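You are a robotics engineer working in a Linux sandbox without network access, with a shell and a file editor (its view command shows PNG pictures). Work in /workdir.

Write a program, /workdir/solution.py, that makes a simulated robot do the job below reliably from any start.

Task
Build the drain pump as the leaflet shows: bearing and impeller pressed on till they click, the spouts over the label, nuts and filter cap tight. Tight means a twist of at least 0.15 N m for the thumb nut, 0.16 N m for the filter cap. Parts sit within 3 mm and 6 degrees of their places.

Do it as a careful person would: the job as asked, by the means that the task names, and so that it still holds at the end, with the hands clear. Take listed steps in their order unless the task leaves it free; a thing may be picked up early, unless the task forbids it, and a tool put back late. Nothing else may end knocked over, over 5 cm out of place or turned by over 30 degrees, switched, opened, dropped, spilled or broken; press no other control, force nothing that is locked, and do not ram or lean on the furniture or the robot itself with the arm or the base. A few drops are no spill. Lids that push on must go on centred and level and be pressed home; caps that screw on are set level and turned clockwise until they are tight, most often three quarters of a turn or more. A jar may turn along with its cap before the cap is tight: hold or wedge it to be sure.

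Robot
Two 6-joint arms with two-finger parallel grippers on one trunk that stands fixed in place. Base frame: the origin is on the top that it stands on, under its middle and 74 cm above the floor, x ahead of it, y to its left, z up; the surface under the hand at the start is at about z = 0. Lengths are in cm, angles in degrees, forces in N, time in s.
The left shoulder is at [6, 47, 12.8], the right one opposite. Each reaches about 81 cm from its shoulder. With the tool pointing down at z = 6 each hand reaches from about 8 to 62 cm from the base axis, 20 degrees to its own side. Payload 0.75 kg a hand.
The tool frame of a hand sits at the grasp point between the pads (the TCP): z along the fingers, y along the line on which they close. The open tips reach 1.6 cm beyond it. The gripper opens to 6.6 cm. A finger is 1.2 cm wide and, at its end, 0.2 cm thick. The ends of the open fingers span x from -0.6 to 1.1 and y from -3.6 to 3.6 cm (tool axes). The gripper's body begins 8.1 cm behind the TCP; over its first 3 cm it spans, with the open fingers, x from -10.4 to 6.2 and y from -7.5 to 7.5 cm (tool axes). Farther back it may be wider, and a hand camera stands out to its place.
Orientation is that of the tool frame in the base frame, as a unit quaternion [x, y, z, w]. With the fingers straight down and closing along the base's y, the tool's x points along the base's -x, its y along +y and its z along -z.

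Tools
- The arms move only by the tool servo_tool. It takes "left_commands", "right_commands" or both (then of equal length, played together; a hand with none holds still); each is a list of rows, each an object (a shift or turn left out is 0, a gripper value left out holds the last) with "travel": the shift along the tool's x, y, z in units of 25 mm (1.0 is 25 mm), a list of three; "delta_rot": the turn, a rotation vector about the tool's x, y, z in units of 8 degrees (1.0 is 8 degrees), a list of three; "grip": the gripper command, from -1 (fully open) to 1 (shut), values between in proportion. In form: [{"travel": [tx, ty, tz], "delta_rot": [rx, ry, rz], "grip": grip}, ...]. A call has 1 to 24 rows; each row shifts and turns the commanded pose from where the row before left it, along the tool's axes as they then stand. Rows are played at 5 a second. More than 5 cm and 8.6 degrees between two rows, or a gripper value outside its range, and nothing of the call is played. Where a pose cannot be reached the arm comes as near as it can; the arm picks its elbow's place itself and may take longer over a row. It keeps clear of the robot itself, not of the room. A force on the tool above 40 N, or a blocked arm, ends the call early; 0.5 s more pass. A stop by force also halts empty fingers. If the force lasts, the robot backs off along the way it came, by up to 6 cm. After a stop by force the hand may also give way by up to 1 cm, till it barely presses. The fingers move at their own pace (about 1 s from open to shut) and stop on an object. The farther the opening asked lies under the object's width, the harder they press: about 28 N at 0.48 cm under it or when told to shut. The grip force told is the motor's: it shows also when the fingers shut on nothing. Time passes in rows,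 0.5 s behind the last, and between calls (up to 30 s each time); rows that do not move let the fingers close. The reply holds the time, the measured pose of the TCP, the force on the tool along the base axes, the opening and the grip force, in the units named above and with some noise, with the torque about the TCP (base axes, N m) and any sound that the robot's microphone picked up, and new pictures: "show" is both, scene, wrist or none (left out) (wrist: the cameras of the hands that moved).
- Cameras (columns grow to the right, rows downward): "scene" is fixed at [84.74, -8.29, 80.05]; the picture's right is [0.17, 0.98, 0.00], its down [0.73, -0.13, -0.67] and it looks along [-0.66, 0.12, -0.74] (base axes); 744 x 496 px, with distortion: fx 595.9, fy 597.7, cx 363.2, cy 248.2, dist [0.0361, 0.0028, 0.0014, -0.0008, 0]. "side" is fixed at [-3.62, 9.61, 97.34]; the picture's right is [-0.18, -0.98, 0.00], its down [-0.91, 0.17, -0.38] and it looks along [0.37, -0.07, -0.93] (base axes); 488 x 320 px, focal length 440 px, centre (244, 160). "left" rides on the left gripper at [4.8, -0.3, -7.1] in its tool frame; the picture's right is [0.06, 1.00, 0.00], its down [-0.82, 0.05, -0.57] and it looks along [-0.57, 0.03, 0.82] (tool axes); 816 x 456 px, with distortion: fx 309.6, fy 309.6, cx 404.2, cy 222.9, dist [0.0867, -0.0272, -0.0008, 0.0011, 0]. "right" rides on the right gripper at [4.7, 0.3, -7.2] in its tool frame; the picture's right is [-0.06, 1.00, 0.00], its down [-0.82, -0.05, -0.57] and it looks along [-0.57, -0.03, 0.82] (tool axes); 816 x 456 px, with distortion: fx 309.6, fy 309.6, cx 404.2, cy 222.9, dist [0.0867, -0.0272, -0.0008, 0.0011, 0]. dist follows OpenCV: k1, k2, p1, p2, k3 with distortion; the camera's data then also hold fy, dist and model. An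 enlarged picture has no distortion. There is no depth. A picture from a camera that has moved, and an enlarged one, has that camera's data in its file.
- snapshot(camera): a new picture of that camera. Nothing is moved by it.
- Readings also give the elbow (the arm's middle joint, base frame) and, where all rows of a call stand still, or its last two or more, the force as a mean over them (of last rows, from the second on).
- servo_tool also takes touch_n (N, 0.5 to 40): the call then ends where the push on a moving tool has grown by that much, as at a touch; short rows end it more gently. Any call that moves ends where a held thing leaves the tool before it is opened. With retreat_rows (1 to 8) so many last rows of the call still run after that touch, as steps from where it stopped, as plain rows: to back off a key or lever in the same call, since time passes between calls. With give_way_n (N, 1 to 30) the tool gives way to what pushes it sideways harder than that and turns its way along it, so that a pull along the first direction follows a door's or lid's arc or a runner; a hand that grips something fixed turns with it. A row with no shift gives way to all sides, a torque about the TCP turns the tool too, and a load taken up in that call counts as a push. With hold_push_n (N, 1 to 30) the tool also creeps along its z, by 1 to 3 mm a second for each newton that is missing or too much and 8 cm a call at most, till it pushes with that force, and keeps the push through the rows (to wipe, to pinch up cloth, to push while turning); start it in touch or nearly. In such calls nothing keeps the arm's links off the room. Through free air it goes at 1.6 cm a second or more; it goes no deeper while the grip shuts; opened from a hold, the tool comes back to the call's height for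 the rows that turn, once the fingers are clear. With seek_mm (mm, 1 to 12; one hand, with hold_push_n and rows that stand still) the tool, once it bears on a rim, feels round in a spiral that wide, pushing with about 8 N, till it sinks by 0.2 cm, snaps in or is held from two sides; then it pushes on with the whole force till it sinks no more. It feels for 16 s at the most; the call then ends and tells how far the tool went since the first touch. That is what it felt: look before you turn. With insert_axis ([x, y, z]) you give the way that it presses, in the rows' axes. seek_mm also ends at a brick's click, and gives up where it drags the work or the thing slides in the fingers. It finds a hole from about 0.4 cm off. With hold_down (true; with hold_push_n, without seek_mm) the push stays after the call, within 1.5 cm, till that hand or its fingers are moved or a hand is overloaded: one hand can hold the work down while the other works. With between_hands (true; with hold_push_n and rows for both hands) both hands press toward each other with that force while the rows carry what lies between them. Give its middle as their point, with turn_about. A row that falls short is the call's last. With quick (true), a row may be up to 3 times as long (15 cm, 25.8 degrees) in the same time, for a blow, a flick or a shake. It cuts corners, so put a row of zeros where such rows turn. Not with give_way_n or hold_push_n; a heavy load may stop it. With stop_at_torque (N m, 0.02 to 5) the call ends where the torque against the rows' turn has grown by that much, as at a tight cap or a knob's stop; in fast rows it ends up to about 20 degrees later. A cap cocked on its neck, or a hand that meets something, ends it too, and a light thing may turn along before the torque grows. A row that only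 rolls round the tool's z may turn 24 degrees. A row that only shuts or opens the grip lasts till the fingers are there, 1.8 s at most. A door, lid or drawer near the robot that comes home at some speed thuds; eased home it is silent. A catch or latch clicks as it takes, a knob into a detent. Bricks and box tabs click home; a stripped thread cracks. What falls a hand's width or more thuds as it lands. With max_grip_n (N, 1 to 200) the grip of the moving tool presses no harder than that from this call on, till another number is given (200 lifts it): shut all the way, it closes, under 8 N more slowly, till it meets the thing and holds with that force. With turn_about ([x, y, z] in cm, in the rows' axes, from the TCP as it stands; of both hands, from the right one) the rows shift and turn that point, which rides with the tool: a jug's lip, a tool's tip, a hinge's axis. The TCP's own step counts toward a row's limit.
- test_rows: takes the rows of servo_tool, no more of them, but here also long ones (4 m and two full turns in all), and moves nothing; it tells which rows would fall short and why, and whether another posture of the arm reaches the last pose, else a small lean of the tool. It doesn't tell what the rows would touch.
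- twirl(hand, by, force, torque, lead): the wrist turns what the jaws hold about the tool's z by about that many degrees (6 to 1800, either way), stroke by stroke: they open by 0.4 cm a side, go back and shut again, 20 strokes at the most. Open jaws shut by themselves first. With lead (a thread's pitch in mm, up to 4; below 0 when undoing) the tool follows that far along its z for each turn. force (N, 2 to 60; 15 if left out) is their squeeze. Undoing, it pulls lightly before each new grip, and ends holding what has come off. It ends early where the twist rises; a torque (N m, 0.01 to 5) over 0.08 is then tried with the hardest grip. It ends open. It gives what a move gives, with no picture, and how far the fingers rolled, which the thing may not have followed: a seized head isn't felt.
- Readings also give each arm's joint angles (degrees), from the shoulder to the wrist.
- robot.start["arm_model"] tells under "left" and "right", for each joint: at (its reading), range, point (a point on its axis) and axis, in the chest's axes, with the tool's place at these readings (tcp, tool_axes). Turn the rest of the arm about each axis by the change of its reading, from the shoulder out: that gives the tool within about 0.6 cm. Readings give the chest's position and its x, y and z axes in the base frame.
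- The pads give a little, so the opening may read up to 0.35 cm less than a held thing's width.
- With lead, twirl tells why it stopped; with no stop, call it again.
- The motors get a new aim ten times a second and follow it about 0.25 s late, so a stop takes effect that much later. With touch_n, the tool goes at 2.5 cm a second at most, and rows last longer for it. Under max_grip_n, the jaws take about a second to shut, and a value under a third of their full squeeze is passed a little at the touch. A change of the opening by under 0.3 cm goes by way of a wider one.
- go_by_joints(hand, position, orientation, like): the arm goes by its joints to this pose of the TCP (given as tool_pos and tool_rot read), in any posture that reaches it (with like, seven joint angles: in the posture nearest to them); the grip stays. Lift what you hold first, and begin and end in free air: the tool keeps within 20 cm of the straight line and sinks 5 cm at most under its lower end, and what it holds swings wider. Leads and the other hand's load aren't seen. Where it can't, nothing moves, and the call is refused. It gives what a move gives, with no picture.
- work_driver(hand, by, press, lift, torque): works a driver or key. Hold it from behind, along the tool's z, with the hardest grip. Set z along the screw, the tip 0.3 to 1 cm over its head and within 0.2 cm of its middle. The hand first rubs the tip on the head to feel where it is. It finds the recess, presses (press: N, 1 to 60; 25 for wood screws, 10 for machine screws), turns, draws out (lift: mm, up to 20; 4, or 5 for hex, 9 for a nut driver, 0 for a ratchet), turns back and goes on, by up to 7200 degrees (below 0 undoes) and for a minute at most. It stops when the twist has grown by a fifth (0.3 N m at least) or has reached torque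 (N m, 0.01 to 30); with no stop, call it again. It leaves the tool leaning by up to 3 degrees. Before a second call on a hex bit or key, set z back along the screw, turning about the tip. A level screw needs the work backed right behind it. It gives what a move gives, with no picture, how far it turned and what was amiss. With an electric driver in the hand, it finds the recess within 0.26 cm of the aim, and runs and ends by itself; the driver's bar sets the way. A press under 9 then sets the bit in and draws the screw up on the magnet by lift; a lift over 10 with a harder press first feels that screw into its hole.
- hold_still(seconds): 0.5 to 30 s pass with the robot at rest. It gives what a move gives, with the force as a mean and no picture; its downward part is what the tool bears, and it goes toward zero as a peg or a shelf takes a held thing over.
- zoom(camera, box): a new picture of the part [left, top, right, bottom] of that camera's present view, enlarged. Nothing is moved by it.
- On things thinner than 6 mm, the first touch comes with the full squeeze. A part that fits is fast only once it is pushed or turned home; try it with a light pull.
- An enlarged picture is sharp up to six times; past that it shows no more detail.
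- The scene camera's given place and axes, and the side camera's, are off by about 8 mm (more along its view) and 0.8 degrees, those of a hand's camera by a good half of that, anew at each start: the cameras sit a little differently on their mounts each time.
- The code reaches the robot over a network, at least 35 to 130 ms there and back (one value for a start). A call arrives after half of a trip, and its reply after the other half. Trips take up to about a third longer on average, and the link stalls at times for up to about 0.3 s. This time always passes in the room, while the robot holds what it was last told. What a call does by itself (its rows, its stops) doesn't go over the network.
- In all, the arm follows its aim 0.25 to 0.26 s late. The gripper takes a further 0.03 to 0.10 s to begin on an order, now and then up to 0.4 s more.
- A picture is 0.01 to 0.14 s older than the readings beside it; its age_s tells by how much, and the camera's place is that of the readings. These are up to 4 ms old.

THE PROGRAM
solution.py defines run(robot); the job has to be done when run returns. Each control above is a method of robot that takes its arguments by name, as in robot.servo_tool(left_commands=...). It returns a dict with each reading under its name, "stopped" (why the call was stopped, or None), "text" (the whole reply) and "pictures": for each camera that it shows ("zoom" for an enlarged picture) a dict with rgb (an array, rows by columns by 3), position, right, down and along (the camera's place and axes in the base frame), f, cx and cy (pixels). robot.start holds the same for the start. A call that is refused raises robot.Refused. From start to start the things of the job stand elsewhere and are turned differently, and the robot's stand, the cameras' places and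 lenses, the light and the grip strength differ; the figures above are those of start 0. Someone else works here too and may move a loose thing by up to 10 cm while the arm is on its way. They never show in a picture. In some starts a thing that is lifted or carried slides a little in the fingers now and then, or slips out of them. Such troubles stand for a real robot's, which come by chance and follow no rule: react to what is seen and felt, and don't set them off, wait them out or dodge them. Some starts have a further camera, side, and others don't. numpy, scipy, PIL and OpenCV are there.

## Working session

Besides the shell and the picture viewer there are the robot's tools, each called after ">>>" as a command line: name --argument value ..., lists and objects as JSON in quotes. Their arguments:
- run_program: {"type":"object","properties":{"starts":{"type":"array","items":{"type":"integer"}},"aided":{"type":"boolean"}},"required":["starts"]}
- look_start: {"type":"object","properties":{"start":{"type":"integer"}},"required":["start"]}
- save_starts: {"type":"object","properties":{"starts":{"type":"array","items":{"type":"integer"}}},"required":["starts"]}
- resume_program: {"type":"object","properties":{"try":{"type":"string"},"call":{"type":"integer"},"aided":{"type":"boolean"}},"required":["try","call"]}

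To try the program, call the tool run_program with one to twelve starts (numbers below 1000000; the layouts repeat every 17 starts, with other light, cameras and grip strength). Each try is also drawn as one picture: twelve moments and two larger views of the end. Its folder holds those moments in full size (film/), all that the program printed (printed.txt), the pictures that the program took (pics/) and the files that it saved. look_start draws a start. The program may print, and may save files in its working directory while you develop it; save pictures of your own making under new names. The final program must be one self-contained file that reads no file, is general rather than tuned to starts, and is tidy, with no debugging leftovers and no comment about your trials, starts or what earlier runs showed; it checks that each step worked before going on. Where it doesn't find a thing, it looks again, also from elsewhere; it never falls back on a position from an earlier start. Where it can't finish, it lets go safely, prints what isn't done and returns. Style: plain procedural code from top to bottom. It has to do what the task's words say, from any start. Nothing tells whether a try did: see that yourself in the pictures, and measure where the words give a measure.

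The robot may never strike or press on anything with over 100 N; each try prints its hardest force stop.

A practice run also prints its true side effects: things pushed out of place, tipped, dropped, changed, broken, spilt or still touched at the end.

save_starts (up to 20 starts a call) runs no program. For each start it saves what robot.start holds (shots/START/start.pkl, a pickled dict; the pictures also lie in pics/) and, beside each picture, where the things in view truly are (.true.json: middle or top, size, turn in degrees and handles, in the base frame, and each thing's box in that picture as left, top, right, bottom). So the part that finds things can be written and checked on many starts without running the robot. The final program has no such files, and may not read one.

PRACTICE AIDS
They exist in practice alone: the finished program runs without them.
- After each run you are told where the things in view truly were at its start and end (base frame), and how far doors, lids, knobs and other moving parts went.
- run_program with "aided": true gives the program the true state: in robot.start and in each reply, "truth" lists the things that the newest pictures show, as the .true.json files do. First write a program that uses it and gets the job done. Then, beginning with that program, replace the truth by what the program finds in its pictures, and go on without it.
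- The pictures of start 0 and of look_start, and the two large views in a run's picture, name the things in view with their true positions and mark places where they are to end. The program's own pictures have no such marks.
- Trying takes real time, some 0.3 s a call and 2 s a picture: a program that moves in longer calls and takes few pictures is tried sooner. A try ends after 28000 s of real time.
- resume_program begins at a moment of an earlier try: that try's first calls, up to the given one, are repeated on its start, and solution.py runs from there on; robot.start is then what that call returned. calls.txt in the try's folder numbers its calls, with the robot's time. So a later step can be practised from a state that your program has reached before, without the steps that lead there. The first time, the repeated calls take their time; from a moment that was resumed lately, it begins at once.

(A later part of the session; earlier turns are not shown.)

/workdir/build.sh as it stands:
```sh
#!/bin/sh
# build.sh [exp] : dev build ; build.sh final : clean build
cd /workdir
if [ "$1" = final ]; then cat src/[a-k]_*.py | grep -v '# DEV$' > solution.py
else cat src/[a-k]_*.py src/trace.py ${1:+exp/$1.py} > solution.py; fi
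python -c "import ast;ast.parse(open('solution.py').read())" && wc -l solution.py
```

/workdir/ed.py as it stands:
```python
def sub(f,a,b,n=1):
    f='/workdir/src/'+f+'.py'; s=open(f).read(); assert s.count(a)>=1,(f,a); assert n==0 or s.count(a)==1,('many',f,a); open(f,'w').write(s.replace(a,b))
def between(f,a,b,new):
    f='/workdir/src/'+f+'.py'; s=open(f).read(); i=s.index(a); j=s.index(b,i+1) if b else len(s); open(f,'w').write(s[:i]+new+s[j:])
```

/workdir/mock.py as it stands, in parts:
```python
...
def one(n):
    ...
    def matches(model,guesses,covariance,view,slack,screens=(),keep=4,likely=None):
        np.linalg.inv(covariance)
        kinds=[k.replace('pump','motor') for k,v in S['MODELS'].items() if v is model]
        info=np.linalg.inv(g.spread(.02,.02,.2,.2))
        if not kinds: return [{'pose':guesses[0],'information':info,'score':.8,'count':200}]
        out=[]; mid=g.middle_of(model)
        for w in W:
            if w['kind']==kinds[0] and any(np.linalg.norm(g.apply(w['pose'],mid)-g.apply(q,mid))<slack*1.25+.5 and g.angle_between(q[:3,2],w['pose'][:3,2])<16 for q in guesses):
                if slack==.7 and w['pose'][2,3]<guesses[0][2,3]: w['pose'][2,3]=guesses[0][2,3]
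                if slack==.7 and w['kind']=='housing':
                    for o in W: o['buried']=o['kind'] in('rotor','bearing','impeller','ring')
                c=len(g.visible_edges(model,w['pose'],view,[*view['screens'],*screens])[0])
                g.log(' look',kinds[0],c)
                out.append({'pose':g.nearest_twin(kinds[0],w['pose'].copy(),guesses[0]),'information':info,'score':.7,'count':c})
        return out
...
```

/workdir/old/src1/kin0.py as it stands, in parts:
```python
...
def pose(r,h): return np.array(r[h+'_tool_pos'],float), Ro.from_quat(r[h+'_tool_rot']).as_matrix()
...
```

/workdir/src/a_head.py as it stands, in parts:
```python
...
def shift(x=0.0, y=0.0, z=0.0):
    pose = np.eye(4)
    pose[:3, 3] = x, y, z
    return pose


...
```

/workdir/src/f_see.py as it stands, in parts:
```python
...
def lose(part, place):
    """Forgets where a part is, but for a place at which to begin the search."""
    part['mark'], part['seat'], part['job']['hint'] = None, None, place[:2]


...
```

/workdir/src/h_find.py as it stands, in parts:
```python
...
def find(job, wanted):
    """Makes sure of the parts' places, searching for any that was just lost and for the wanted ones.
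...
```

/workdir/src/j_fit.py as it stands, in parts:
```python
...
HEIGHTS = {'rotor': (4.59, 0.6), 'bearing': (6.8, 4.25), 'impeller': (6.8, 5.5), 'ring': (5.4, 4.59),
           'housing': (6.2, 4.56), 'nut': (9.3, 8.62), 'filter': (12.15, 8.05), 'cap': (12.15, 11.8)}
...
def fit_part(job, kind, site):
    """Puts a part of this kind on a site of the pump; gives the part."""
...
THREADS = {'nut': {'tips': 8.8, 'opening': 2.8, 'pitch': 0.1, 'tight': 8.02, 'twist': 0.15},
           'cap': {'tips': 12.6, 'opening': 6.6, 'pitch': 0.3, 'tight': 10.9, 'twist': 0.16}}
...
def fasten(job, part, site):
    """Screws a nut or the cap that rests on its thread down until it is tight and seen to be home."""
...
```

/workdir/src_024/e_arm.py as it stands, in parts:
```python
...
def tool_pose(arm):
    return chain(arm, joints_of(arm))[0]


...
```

```bash
cd /workdir && cat src/j_fit.py src/k_main.py src/trace.py exp/tort.py
```

```text
# ---------------------------------------------------------------- fitting parts to the pump

# The height of each part over the motor's foot where it first meets the pump, and where it comes to rest.
HEIGHTS = {'rotor': (4.59, 0.6), 'bearing': (6.8, 4.25), 'impeller': (6.8, 5.5), 'ring': (5.4, 4.59),
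           'housing': (6.2, 4.56), 'nut': (9.3, 8.62), 'filter': (12.15, 8.05), 'cap': (12.15, 11.8)}
CLICKING = ('bearing', 'impeller')


def fitting_turn(arm, kind, site, hold):
    """The strain and the turn about the site's axis with which the arm best fits a part that it holds so."""
    entry, seat = HEIGHTS[kind]
    place = pose_of(arm['job']['motor']) @ site
    points, blocks = obstacles(arm['job']), hand_blocks(min(GRIPS[kind]['width'] + 0.8, 6.6))
    options = []
    for spin in [0] if kind == 'housing' else ANY_TURN:
        low, high = (place @ shift(z=height) @ turn('z', spin) @ inverse(hold) for height in (seat + 0.35, entry + 1.2))
        options.append((strain(arm, low, blocks, points) if reaches(arm, high) else np.inf, spin))
    return min(options)


def clicked(job):
    return job['heard'].count('snap') > job['heard'].count('pop')


def press_home(arm, point, seat, clicks):
    """Pushes down toward a pose of the tool, ever harder while the click that is due isn't heard."""
    if height_over(arm, seat) > 0.3:
        move(arm, shift(z=-height_over(arm, seat)) @ tool_pose(arm), pace=0.6, rest=1)
    for beyond in (0.5, 0.6, 0.6) if clicks else (0.45,):
        if clicked(arm['job']) or reading(arm, 'force')[2] > 24 or height_over(arm, seat) < -0.35:
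            break
        sink(arm, point, apply(tool_pose(arm), point)[2] - np.clip(height_over(arm, seat), 0, 0.4) - beyond)
        tell(arm, 'pressed %.2f' % height_over(arm, seat))  # DEV


def insert(arm, site):
    """Lowers the held part onto its site and presses it home; tells whether it went in."""
    job, kind = arm['job'], arm['held']['kind']
    motor, (entry, seat), misses = job['motor'], HEIGHTS[kind], 0
    for _ in range(11):
        find(job, [motor])
        cost, spin = fitting_turn(arm, kind, site, arm['hold'])
        if cost == np.inf or not arm['held']:
            return False
        make_way(arm)
        travel(arm, pose_of(motor) @ site @ shift(z=entry + 2) @ turn('z', spin) @ inverse(arm['hold']))
        if not arm['held']:
            return False
        before, hold = pose_of(motor), arm['hold']
        look_at_held(arm)
        if not look_afresh(arm, motor) or distance(pose_of(motor), before) > 1 or tilt(inverse(hold) @ arm['hold']) > 12:
            continue
        aside = apply(turn('z', 137.5 * misses), (0.075 * np.sqrt(max(misses - 1, 0)), 0, 0))
        mouth = shift(*aside) @ pose_of(motor) @ site @ shift(z=entry) @ turn('z', spin) @ inverse(arm['hold'])
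        point = arm['hold'][:3, 3]
        height = line_up(arm, point, mouth)[2]
        sink(arm, point, height + 0.1)
        tell(arm, 'neared %.2f' % height_over(arm, mouth))  # DEV
        sink(arm, point, height - min(entry - seat + 0.1, 0.75))
        tell(arm, 'entered %.2f' % height_over(arm, mouth))  # DEV
        if kind != 'cap' and -0.4 < height_over(arm, mouth) < -0.15:
            sink(arm, point, height - 0.75)
            tell(arm, 'again %.2f' % height_over(arm, mouth))  # DEV
        truth(job, kind, 'motor')  # DEV
        if kind not in ('cap', 'bearing') and height_over(arm, mouth) > -0.4 and still_holds(arm):
            servo(arm, [{}] * 3, seek_mm=4, hold_push_n=5, insert_axis=(-read_pose(arm)[2, :3]).tolist())
            arm['lag'] = np.zeros(6)
            tell(arm, 'sought %.2f' % height_over(arm, mouth))  # DEV
        if not still_holds(arm):
            return False
        if kind == 'cap' or height_over(arm, mouth) < -0.4:
            press_home(arm, point, shift(z=seat - entry) @ mouth, kind in CLICKING)
            return True
        misses += 1
        move(arm, shift(z=1.5) @ tool_pose(arm), pace=1, rest=1)
    return False


def tamp(arm, part):
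    """Presses a part on the shaft home with the fingertips."""
    top = pose_of(part) @ shift(z=part['model']['points'][:, 2].max())
    goal = shift(*top[:3, 3] - apply(tool_pose(arm), TIP)) @ tool_pose(arm)
    travel(arm, shift(z=3) @ goal, gap=GRIPS[part['kind']]['width'] - 1.3)
    thread_in(arm, TIP, shift(z=0.6) @ goal, goal)
    press_home(arm, TIP, goal, True)
    back_off(arm, 3.5)


def misfit(arm, part):
    """How a part sits on the pump, as its pose in its seat's frame; None if it can't be seen there."""
    job = arm['job']
    for attempt in range(2):
        if attempt:
            find(job, [job['motor']])
            visit(job, points_of(part), arm)
        if look_afresh(arm, job['motor']) and (pose := look_at_fitted(arm, part)) is not None:
            return pose
    return None


def sits_right(kind, pose):
    return (np.hypot(*pose[:2, 3]) < 0.28 and pose[2, 3] < 0.28 and tilt(pose) < (3 if kind in ('ring', 'housing', 'cap') else 6)
            and (kind != 'housing' or abs(heading(pose[:3, 0])) < 4))


def leave_fitted(arm, part, site):
    """Lets go of a part on its seat, if it hasn't left the fingers there already; tells whether it sits right."""
    job, kind = arm['job'], part['kind']
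    part['seat'], part['checked'] = site @ shift(z=HEIGHTS[kind][1]), True
    felt_home = bool(arm['held']) and (inverse(pose_of(part)) @ tool_pose(arm) @ arm['hold'])[2, 3] < 0.35
    if arm['held']:
        let_go(arm)
    pose = misfit(arm, part)
    for _ in range(2):
        on_shaft = felt_home if pose is None else np.hypot(*pose[:2, 3]) < 0.35 and tilt(pose) < 15
        if kind in CLICKING and on_shaft and not clicked(job):
            tamp(arm, part)
            pose = misfit(arm, part)
    log('MISFIT', kind, 'felt', felt_home, 'seen', None if pose is None else (pose[:3, 3], round(tilt(pose), 1))); truth(job, kind, 'motor')  # DEV
    if pose is None and not (clicked(job) if kind in CLICKING else felt_home):
        lose(part, tool_pose(arm)[:3, 3] if not located(part) else pose_of(part)[:3, 3])
    elif pose is not None and not sits_right(kind, pose):
        move_mark(part, pose_of(part) @ pose, 0.3)
    return part['seat'] is not None


def stands(part):
    """Whether a loose part stands level on the board; the tilt of a small one is measured less well."""
    return tilt(pose_of(part)) < min(10, 15 / girth(part)) and pose_of(part)[2, 3] < BOARD_TOP + 2


def plan_fit(job, kind, site):
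    """The easiest way to take a part of this kind straight to the site, as (part, arm, grip, grasp), or None."""
    parts = [part for part in resting_parts(job) if part['kind'] == kind and part['seat'] is None and stands(part)]
    for leans in ([0], [-15, 15]):
        leans = job.get('leans', leans)  # DEV
        options = [(cost + fitting_turn(arm, kind, site, inverse(grasp))[0], part, arm, grip, grasp)
                   for part in parts for lean in leans
                   for cost, arm, grip, grasp in grasps(part, [lean], GRIPS[kind])[:12 if kind == 'housing' else 3]]
        best = min(options, key=lambda option: option[0], default=[np.inf])
        if best[0] < np.inf:
            return best[1:]
    return None


def fit_part(job, kind, site):
    """Puts a part of this kind on a site of the pump; gives the part."""
    motor = job['motor']
    for _ in range(24):
        part = max((part for part in job['parts'] if part['kind'] == kind and part['seat'] is None), key=located)
        find(job, [motor, part])
        plan = plan_fit(job, kind, site)
        if plan is None:
            if not relocate(part, free_spots(part, pose_of(motor))):
                clear_round(part)
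            continue
        part, arm, grip, grasp = plan
        log('FIT', kind, arm['name'], 'lean', 180 - tilt(grasp))  # DEV
        if not pick_up(part, arm, grip, grasp):
            continue
        job['heard'], place = [], pose_of(motor) @ site
        if not insert(arm, site) and still_holds(arm):
            set_down(arm, free_spots(part, place))
        elif (arm['held'] or distance(tool_pose(arm), place) < 2) and leave_fitted(arm, part, site):
            return part
    raise RuntimeError(f"the {kind} won't go on")


# ---------------------------------------------------------------- screwing the nuts and the cap down

# The fingertips' height over the motor's foot, the opening between strokes, the thread's pitch,
# and the part's height and twist (N m) when it is tight.
THREADS = {'nut': {'tips': 8.8, 'opening': 2.8, 'pitch': 0.1, 'tight': 8.02, 'twist': 0.15},
           'cap': {'tips': 12.6, 'opening': 6.6, 'pitch': 0.3, 'tight': 10.9, 'twist': 0.16}}
SNUG_TWIST = 0.11
# With strokes of a quarter turn, each grip centres the part in the direction that the last one left free.
STROKE = 90


def rolls(angle, step=23.5, gap=None):
    count = int(np.ceil(abs(angle) / step))
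    rows = [{'delta_rot': [0, 0, angle / count / 8]} for _ in range(count)]
    return rows if gap is None else [rows[0] | {'grip': grip_for(gap)}] + rows[1:]


def slide(offset):
    return [{'travel': (np.asarray(offset) / 2.5).tolist()}]


def screwing_pose(job, kind, site):
    """The arm that best turns a nut or the cap, and its tool's pose in the motor's frame in the middle of a stroke."""
    thread, options = THREADS[kind], []
    for arm in job['arms']:
        for spin in (90, 270) if kind == 'nut' else ANY_TURN:
            middle = site @ shift(z=thread['tips'] + TIP[2]) @ turn('z', spin) @ DOWN @ shift(x=-TIP[0] / 2)
            ends = [pose_of(job['motor']) @ middle @ shift(z=-2.5) @ turn('z', share * STROKE) for share in (-0.5, 0, 0.5)]
            cost = (sum(strain(arm, pose) for pose in ends) + distance(tool_pose(arm), ends[0]) / 30
                    + (max(stretch(arm, ends[0]) - 46, 0) / 3) ** 2)
            options.append((cost, arm, middle))
    cost, arm, middle = min(options, key=lambda option: option[0])
    if cost == np.inf:
        raise RuntimeError(f'no hand can turn the {kind}')
    return arm, middle


def is_tight(thread, twists):
    """Whether the twists felt have passed the one asked for by more than their noise explains."""
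    return np.maximum(np.subtract(twists, thread['twist'] + 0.03), 0).sum() > 0.1


def pressed_stroke(arm, thread, lead_in, press, idle, twists):
    """Turns on in short steps while pressing the pump down, and adds their twists to the list; tells whether the grip held."""
    rows, turned, twist = lead_in + [{'grip': 1}, {}] + slide((0, 0, press)), 0, 0.0
    while turned < (64 if twist < SNUG_TWIST else 84):
        angle = 16 if twist < SNUG_TWIST else 6
        if servo(arm, rows + rolls(angle, 8))['stopped'] or reading(arm, 'finger_gap') < thread['opening'] - 1.3:
            return False
        rows, turned, twist = [], turned + angle, reading(arm, 'wrist_torque')[2] - idle
        twists.append(twist)
        tell(arm, 'step %.2f' % twist)  # DEV
        if is_tight(thread, twists):
            return True
    servo(arm, 3 * slide((0, 0, -press / 3)) + [{}] + rolls(-turned, gap=thread['opening']))
    return True


def quick_stroke(thread, press):
    """The rows that turn a loose part on by one stroke and take the open fingers back."""
    forth = rolls(STROKE, gap=0)
    return forth[:2] + slide((0, 0, press)) + forth[2:] + 2 * slide((0, 0, -press / 2)) + rolls(-STROKE, gap=thread['opening'])


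def screw_down(arm, part, middle, rise):
    """Turns a nut or the cap that is rise too high clockwise, in strokes about a pose of the tool; tells whether it came tight."""
    thread, motor = THREADS[part['kind']], arm['job']['motor']
    travel(arm, shift(z=2.5) @ middle, gap=thread['opening'] + 1)
    thread_in(arm, TIP, shift(z=1.3 if part['kind'] == 'nut' else 2.1) @ middle, middle)
    tell(arm, 'straddle %s' % apply(middle, TIP))  # DEV
    if height_over(arm, middle) > 0.9:
        return False
    slacken(arm)
    servo(arm, slide((0, 0, height_over(arm, middle))) + rolls(-STROKE / 2, gap=thread['opening']))
    loose, idle, twists, pressed, snug = 360 * rise / thread['pitch'], [], [], 0, 0
    while pressed < 12 and not is_tight(thread, twists):
        idle.append(-reading(arm, 'wrist_torque')[2])
        if pressed:
            move_mark(motor, shift(*(apply(tool_pose(arm), TIP / 2) - pose_of(part)[:3, 3])[:2]) @ pose_of(motor), 0.3)
        seen, height = look_at_fitted(arm, part, 0.3), height_over(arm, middle)
        if seen is None:
            return False
        offset = np.r_[(inverse(tool_pose(arm)) @ pose_of(part) @ seen)[:2, 3] - TIP[:2] / 2, height - np.clip(height, -0.4, 0.1)]
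        tell(arm, 'offset %s %.2f' % (offset, height)); watch_truth(arm, part['kind'], 'motor')  # DEV
        if np.abs(offset).max() > 0.9:
            return False
        stroke = quick_stroke(thread, 0.55 - np.clip(height, -0.5, 0.3))
        strokes = int(min(loose // STROKE, 2)) if pressed and not snug else 0
        if strokes > 0:
            loose -= strokes * STROKE
            if servo(arm, slide(0.6 * offset) + stroke * strokes, stop_at_torque=0.05)['stopped']:
                return False
        else:
            press = min(1.0 + 0.15 * snug, 1.6) - np.clip(height, -0.5, 0.3)
            if not pressed_stroke(arm, thread, slide(0.6 * offset), press, np.median(idle), twists):
                return False
            loose, pressed, snug = loose - 64, pressed + 1, (snug + 1) * (twists[-1] > SNUG_TWIST)
    return is_tight(thread, twists)


def fasten(job, part, site):
    """Screws a nut or the cap that rests on its thread down until it is tight and seen to be home."""
    kind = part['kind']
    part['seat'], rise = site @ shift(z=THREADS[kind]['tight']), HEIGHTS[kind][1] - THREADS[kind]['tight']
    for _ in range(10):
        find(job, [job['motor']])
        arm, middle = screwing_pose(job, kind, site)
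        make_way(arm)
        tight = screw_down(arm, part, pose_of(job['motor']) @ middle, rise)
        let_go(arm, 4)
        pose = misfit(arm, part)
        log('FASTENED', kind, tight, None if pose is None else (pose[:3, 3], round(tilt(pose), 1))); watch_truth(arm, kind, 'motor')  # DEV
        if tight and (pose is None or sits_right(kind, pose)):
            return
        rise = 0.0 if pose is None else pose[2, 3] - 0.06
    raise RuntimeError(f"the {kind} won't come tight")


# ---------------------------------------------------------------- the job

def start_job(robot):
    job = {'robot': robot, 'readings': dict(robot.start), 'heard': [], 'scene': make_lens(robot.start['pictures']['scene']),
           'marks': [], 'sightings': [], 'leads': {}, 'hint': np.array([13.0, 0.0]), 'tried': [], 'empty': [], 'rack': NOTHING}
    job['parts'] = [{'job': job, 'kind': kind, 'model': MODELS[kind], 'mark': None, 'seat': None, 'checked': False} for kind in KIT]
    job['motor'], job['arms'] = job['parts'][0], [make_arm(job, name) for name in ('left', 'right')]
    adjust(job)
    return job


def survey(job):
    """Finds the parts, and calibrates the arms on their own fingers and on the parts."""
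    for arm in job['arms']:
        move(arm, shift(36, np.copysign(40, arm['shoulder'][1]), 19) @ turn('y', 20) @ DOWN, pace=4.5, rest=1)
        calibrate_fingers(arm)
    scan_scene(job, [STANDING])
    find(job, [])
    for part in resting_parts(job):
        if part['kind'] == 'ring':
            job['rack'] = apply(pose_of(part), 1.4 * part['model']['points'])


def withdraw(job):
    """Puts down what the hands still hold and takes them clear."""
    for arm in sorted(job['arms'], key=lambda arm: not arm['held']):
        if still_holds(arm):
            set_down(arm, free_spots(arm['held'], shift()))
        park(arm)


def run(robot):
    job = start_job(robot)
    steps = ['motor', 'rotor', 'bearing', 'impeller', 'ring', 'housing', 'nut', 'nut', 'nut', 'filter', 'cap']
    motor, posts = job['motor'], list(POSTS)
    steps, posts = job.get('extra', (steps, posts))  # DEV
    try:
        survey(job)
        while steps:
            checkpoint(job, steps[0], steps, posts)  # DEV
            kind, site = steps[0], shift()
            if kind == 'nut':
                find(job, [motor])
                posts.sort(key=lambda post: max(stretch(arm, pose_of(motor) @ post) for arm in job['arms']))
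                site = posts.pop()
            if kind == 'motor':
                place_motor(job)
            elif kind in THREADS:
                fasten(job, fit_part(job, kind, site), site)
            else:
                fit_part(job, kind, site)
            if kind == 'housing':
                motor.update(kind='pump', model=MODELS['pump'])
                job['parts'] = [part for part in job['parts'] if part['seat'] is None]
            steps.pop(0)
    except (RuntimeError, robot.Refused) as trouble:
        print(f"Stopped because {trouble}. Not done: {', '.join(steps)}.")
    withdraw(job)
    finish(job, steps)  # DEV
# ---- dev only
import pickle, os, time as _time
np.set_printoptions(precision=2, suppress=True, linewidth=220)
_T = {'n': 0, 'job': None, 'calls': 0, 't0': _time.time()}
_NAMES = {'pump motor': 'motor', 'magnet rotor': 'rotor', 'brass bearing': 'bearing', 'impeller': 'impeller', 'seal ring': 'ring', 'pump housing': 'housing', 'thumb nut': 'nut', 'fluff filter': 'filter', 'filter cap': 'cap'}
_DEG = np.array([1, 1, 1, 57.3, 57.3, 57.3])
def truth_pose(t):
    n = _NAMES[t['name']]
    return shift(t['centre'][0], t['centre'][1], max(t['foot_top_z'][0], 0.5)) @ turn('z', t['yaw']) @ shift(y={'motor': -1.1, 'housing': 0.1}.get(n, 0))
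def log(*a):
    with open('log.txt', 'a') as f: print('[%d %.0fs]' % (_T['calls'], _T['job']['readings'].get('time_s', 0) if _T['job'] else 0), *[('%.2f' % x if isinstance(x, float) else x) for x in a], file=f)
def trace(name, view, items, fit=None, expected=None):
    _T['n'] += 1
    text = '%03d %s' % (_T['n'], name)
    if fit: text += ' s=%.2f p=%.2f n=%d' % (fit['score'], fit['proof'], fit['count'])
    log(' #' + text, *((fit['pose'][:3, 3], 'tilt %.1f' % tilt(fit['pose'])) if fit else ()), *(('d', step_between(expected, fit['pose']) * _DEG) if expected is not None else ()))
    os.makedirs('tr', exist_ok=True)
    pts = []
    for k, (m, p) in enumerate(items):
        pts.append(project(view, apply(p, visible_edges(m, p, view, view['screens'])[0])))
    ok, jpg = cv2.imencode('.jpg', view['image'].astype('uint8'), [cv2.IMWRITE_JPEG_QUALITY, 96, cv2.IMWRITE_JPEG_SAMPLING_FACTOR, cv2.IMWRITE_JPEG_SAMPLING_FACTOR_444])
    with open('trace.pkl', 'ab') as f:
        pickle.dump({'n': _T['n'], 'text': text, 'name': name, 'jpg': jpg, 'pts': pts, 'poses': [p for m, p in items], 'expected': expected, 'fit': fit and {k: v for k, v in fit.items() if k != 'view'},
                     'gap': _T.get('gap'), 'view': {k: v for k, v in view.items() if k not in ('image', 'fields', 'screens', 'arm', 'colours')}}, f)
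_call0, _hand_view0 = call, hand_view
def hand_view(arm, picture):
    _T['gap'] = reading(arm, 'finger_gap')
    return _hand_view0(arm, picture)
def call(job, tool, **a):
    _T['job'] = job; _T['calls'] += 1
    r = _call0(job, tool, **a)
    extra = [l for l in r['text'].split('\n') if not l.startswith(('left_', 'right_', 'time_s', 'chest', 'left joints', 'right joints', 'stops so far')) and 'times; it has' not in l and l != r['stopped']]
    if extra or r['stopped']: log('   !', tool, r['stopped'], extra)
    return r
def tell(arm, text=''):
    p = tool_pose(arm); h = p @ arm['hold'] if arm['held'] else p @ shift(*TIP) @ DOWN
    log('  ', text, arm['name'], h[:3, 3], 'axis', h[:2, 2] * 57.3, 'gap', reading(arm, 'finger_gap'), 'gf', reading(arm, 'gripper_force'), 'F', reading(arm, 'force'), 'T', reading(arm, 'wrist_torque'), 'q', joints_of(arm).round(1))
def truth(job, *kinds):
    for t in job['readings'].get('truth', []):
        if _NAMES.get(t['name']) in kinds: log('   TRUTH', t['name'], t['centre'], t['yaw'], t['tilt'], t['foot_top_z'])
def checkpoint(job, name, *extra):
    robot = job.pop('robot'); job['readings'].pop('pictures', 0); job['extra'] = extra
    with open('ck_%s_%d.pkl' % (name, _T['calls']), 'wb') as f: pickle.dump((job, _T['calls'], _T['n']), f)
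    job['robot'] = robot
    log('CHECKPOINT', name, 'real %.0f cpu %.0f' % (_time.time() - _T['t0'], _time.process_time()))
def watch(job, name, place, *kinds):
    for cam in ('scene',):
        pic = job['scene'] if 'scene' in job else job.setdefault('scene', {k: v for k, v in make_view(job['robot'].start['pictures'][cam]).items() if k != 'image'})
        x, y = project(pic, np.asarray(place)); x = np.clip(x, 63, pic['size'][0] - 63); y = np.clip(y, 43, pic['size'][1] - 43)
        trace(name, make_view(call(job, 'zoom', camera=cam, box=[int(x - 62), int(y - 42), int(x + 62), int(y + 42)])['pictures']['zoom']), [])
    truth(job, *kinds)
def restore(robot, path):
    job, _T['calls'], _T['n'] = pickle.load(open(path, 'rb'))
    job['robot'] = robot; _T['job'] = job
    return job
def watch_truth(arm, *kinds):
    if 'truth' in arm['job']['readings']:
        call(arm['job'], 'snapshot', camera=arm['name']); p = tool_pose(arm)[:3, 3]
        log('   TRUTH', *[(t['name'][-5:], t['centre'], t['yaw']) for t in arm['job']['readings']['truth'] if _NAMES.get(t['name']) in kinds and np.linalg.norm((t['centre'] - p)[:2]) < (10 if 'motor' in t['name'] else 4)])
def finish(job, steps):
    log('FINISH', steps, 'real %.0f cpu %.0f' % (_time.time() - _T['t0'], _time.process_time()))
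_lose0, _visit0 = lose, visit
def lose(part, place): log('LOSE', part['kind'], place); _lose0(part, place)
def visit(job, points, arm=None):
    arm = _visit0(job, points, arm); log('VISIT', arm['name'], points.mean(axis=0), tool_pose(arm)[:3, 3]); return arm
cv2.setNumThreads(1)
import sys as _sys
_PLAN = {(27.2, 5.6): (0, ['rotor', 'ring', 'cap']), (18.3, -0.6): (0, ['housing', 'nut', 'filter']), (36.7, -6.2): (0, ['bearing', 'impeller', 'ring']),
         (38.8, 1.5): (0, ['rotor', 'nut', 'cap']), (23.8, -3.5): (15, []), (21.8, -10.8): (-15, []), (18.9, -22.5): (0, ['impeller', 'housing', 'filter']),
         (30.2, 5.3): (0, ['ring', 'nut', 'nut']), (36.8, 1.4): (15, []), (16.1, 1.0): (-15, []), (32.0, -4.0): (0, ['rotor', 'bearing', 'cap']),
         (17.2, 2.1): (0, ['impeller', 'filter', 'housing'])}
_start_job1, _drive1 = start_job, drive
def start_job(robot):
    job = _start_job1(robot)
    c = [t['centre'] for t in robot.start['truth'] if t['name'] == 'pump motor']
    key = min(_PLAN, key=lambda k: np.hypot(k[0] - c[0][0], k[1] - c[0][1])) if c else (27.2, 5.6)
    lean, job['drops'] = _PLAN[key]
    job['rng'] = np.random.default_rng(int(key[0] * 10))
    if lean: job['leans'] = [lean]
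    print('PLAN', _PLAN[key])
    return job
def drive(arm, path, **o):
    job = arm['job']
    if arm['held'] and arm['held']['kind'] in job.get('drops', ()) and _sys._getframe(1).f_code.co_name == 'travel' and _sys._getframe(2).f_code.co_name == 'insert' and len(path) > 4:
        job['drops'].remove(arm['held']['kind'])
        _drive1(arm, path[:int(len(path) * job['rng'].uniform(.35, .8))])
        tell(arm, 'DROP ' + arm['held']['kind'])
        set_gap(arm, reading(arm, 'finger_gap') + .8); move(arm, shift(z=2) @ tool_pose(arm)); set_gap(arm, 0)
        return
    return _drive1(arm, path, **o)
```

```bash
cd /workdir && sed -i "s/'score':.8,'count':200/'score':.8,'proof':.8,'count':200/; s/'score':.7,'count':c}/'score':.7,'proof':.75*min(c\/60,1),'count':c}/" mock.py && ./build.sh && (time (python mock.py 0 1 2 3 4 5 6 7 > /tmp/m1.txt 2>&1 & python mock.py 8 9 10 11 12 13 14 15 16 > /tmp/m2.txt 2>&1; wait)); cat /tmp/m1.txt /tmp/m2.txt
```

```text
2003 solution.py
0 calls 476 t 677 cpu 15 visits 7 reloc ['cap', 'motor'] hits {('housing', 'nut'): (4, 214, -0.2)}
1 calls 472 t 669 cpu 14 visits 8 reloc ['nut', 'motor'] hits {('motor', None): (6, 126, -0.1), ('housing', 'nut'): (5, 210, -0.2)}
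2 calls 455 t 642 cpu 14 visits 7 reloc ['motor'] hits {('motor', None): (6, 109, -0.1), ('housing', 'nut'): (4, 338, -0.2)}
3 calls 476 t 673 cpu 15 visits 8 reloc ['filter', 'motor'] hits {('motor', None): (6, 130, -0.1), ('housing', 'nut'): (4, 360, -0.2)}
4 calls 480 t 699 cpu 16 visits 9 reloc ['nut', 'motor'] hits {('motor', None): (6, 131, -0.1), ('housing', 'nut'): (22, 215, -0.2)}
5 calls 504 t 706 cpu 20 visits 10 reloc ['housing', 'motor', 'bearing'] hits {('housing', 'nut'): (1, 388, -0.2)}
6 calls 539 t 765 cpu 21 visits 12 reloc ['housing', 'motor', 'impeller', 'filter'] hits {('housing', 'nut'): (8, 254, -0.3)}
7 calls 456 t 648 cpu 16 visits 7 reloc ['motor'] hits {('motor', None): (6, 111, -0.1), ('housing', 'nut'): (1, 340, -0.1)}
8 calls 491 t 679 cpu 14 visits 9 reloc ['motor', 'nut'] hits {('housing', 'nut'): (4, 375, -0.2)}
9 calls 476 t 676 cpu 17 visits 8 reloc ['nut', 'motor'] hits {('motor', None): (6, 130, -0.1)}
10 calls 477 t 674 cpu 17 visits 6 reloc ['nut', 'motor'] hits {('housing', 'nut'): (5, 213, -0.2)}
11 calls 489 t 684 cpu 15 visits 10 reloc ['bearing', 'motor'] hits {('motor', None): (6, 142, -0.1), ('housing', 'nut'): (8, 227, -0.2)}
12 calls 484 t 691 cpu 17 visits 8 reloc ['housing', 'nut', 'motor'] hits {('housing', 'nut'): (4, 368, -0.2)}
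13 calls 521 t 719 cpu 21 visits 11 reloc ['nut', 'nut', 'motor', 'filter'] hits {('motor', None): (6, 162, -0.1), ('housing', 'nut'): (1, 246, -0.1)}
14 calls 527 t 725 cpu 25 visits 12 reloc ['cap', 'motor', 'housing', 'filter'] hits {('motor', None): (6, 150, -0.1)}
15 calls 474 t 669 cpu 16 visits 7 reloc ['impeller', 'motor'] hits {('motor', None): (6, 126, -0.1), ('housing', 'nut'): (4, 357, -0.2)}
16 calls 465 t 678 cpu 17 visits 6 reloc ['motor'] hits {('motor', None): (6, 116, -0.1), ('housing', 'nut'): (4, 203, -0.1)}
real	2m40.328s
user	4m51.240s
sys	0m0.563s
```

```bash
cd /workdir && cat > /tmp/e1.py <<'EOF'
from ed import *
sub('j_fit', '''def fasten(job, part, site):
    """Screws a nut or the cap that rests on its thread down until it is tight and seen to be home."""
    kind = part['kind']
    part['seat'], rise = site @ shift(z=THREADS[kind]['tight']), HEIGHTS[kind][1] - THREADS[kind]['tight']
    for _ in range(10):
        find(job, [job['motor']])
''', '''def fasten(job, kind, site):
    """Sets a nut or the cap on its thread and screws it down until it is tight and seen to be home."""
    part = None
    for _ in range(12):
        if part is None or part['seat'] is None:
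            part, unseen = fit_part(job, kind, site), 0
            part['seat'], rise = site @ shift(z=THREADS[kind]['tight']), HEIGHTS[kind][1] - THREADS[kind]['tight']
        find(job, [job['motor']])
''')
sub('j_fit', '''        rise = 0.0 if pose is None else pose[2, 3] - 0.06
''', '''        rise, unseen = (0.0, unseen + 1) if pose is None else (pose[2, 3] - 0.06, 0)
        if unseen == 3:
            lose(part, tool_pose(arm)[:3, 3])
''')
sub('k_main', "fasten(job, fit_part(job, kind, site), site)", "fasten(job, kind, site)")
EOF
PYTHONPATH=. python /tmp/e1.py && ./build.sh && python mock.py 2 && cp -r src src_025
```

```text
2007 solution.py
2 calls 455 t 642 cpu 16 visits 7 reloc ['motor'] hits {('motor', None): (6, 109, -0.1), ('housing', 'nut'): (4, 338, -0.2)}
```

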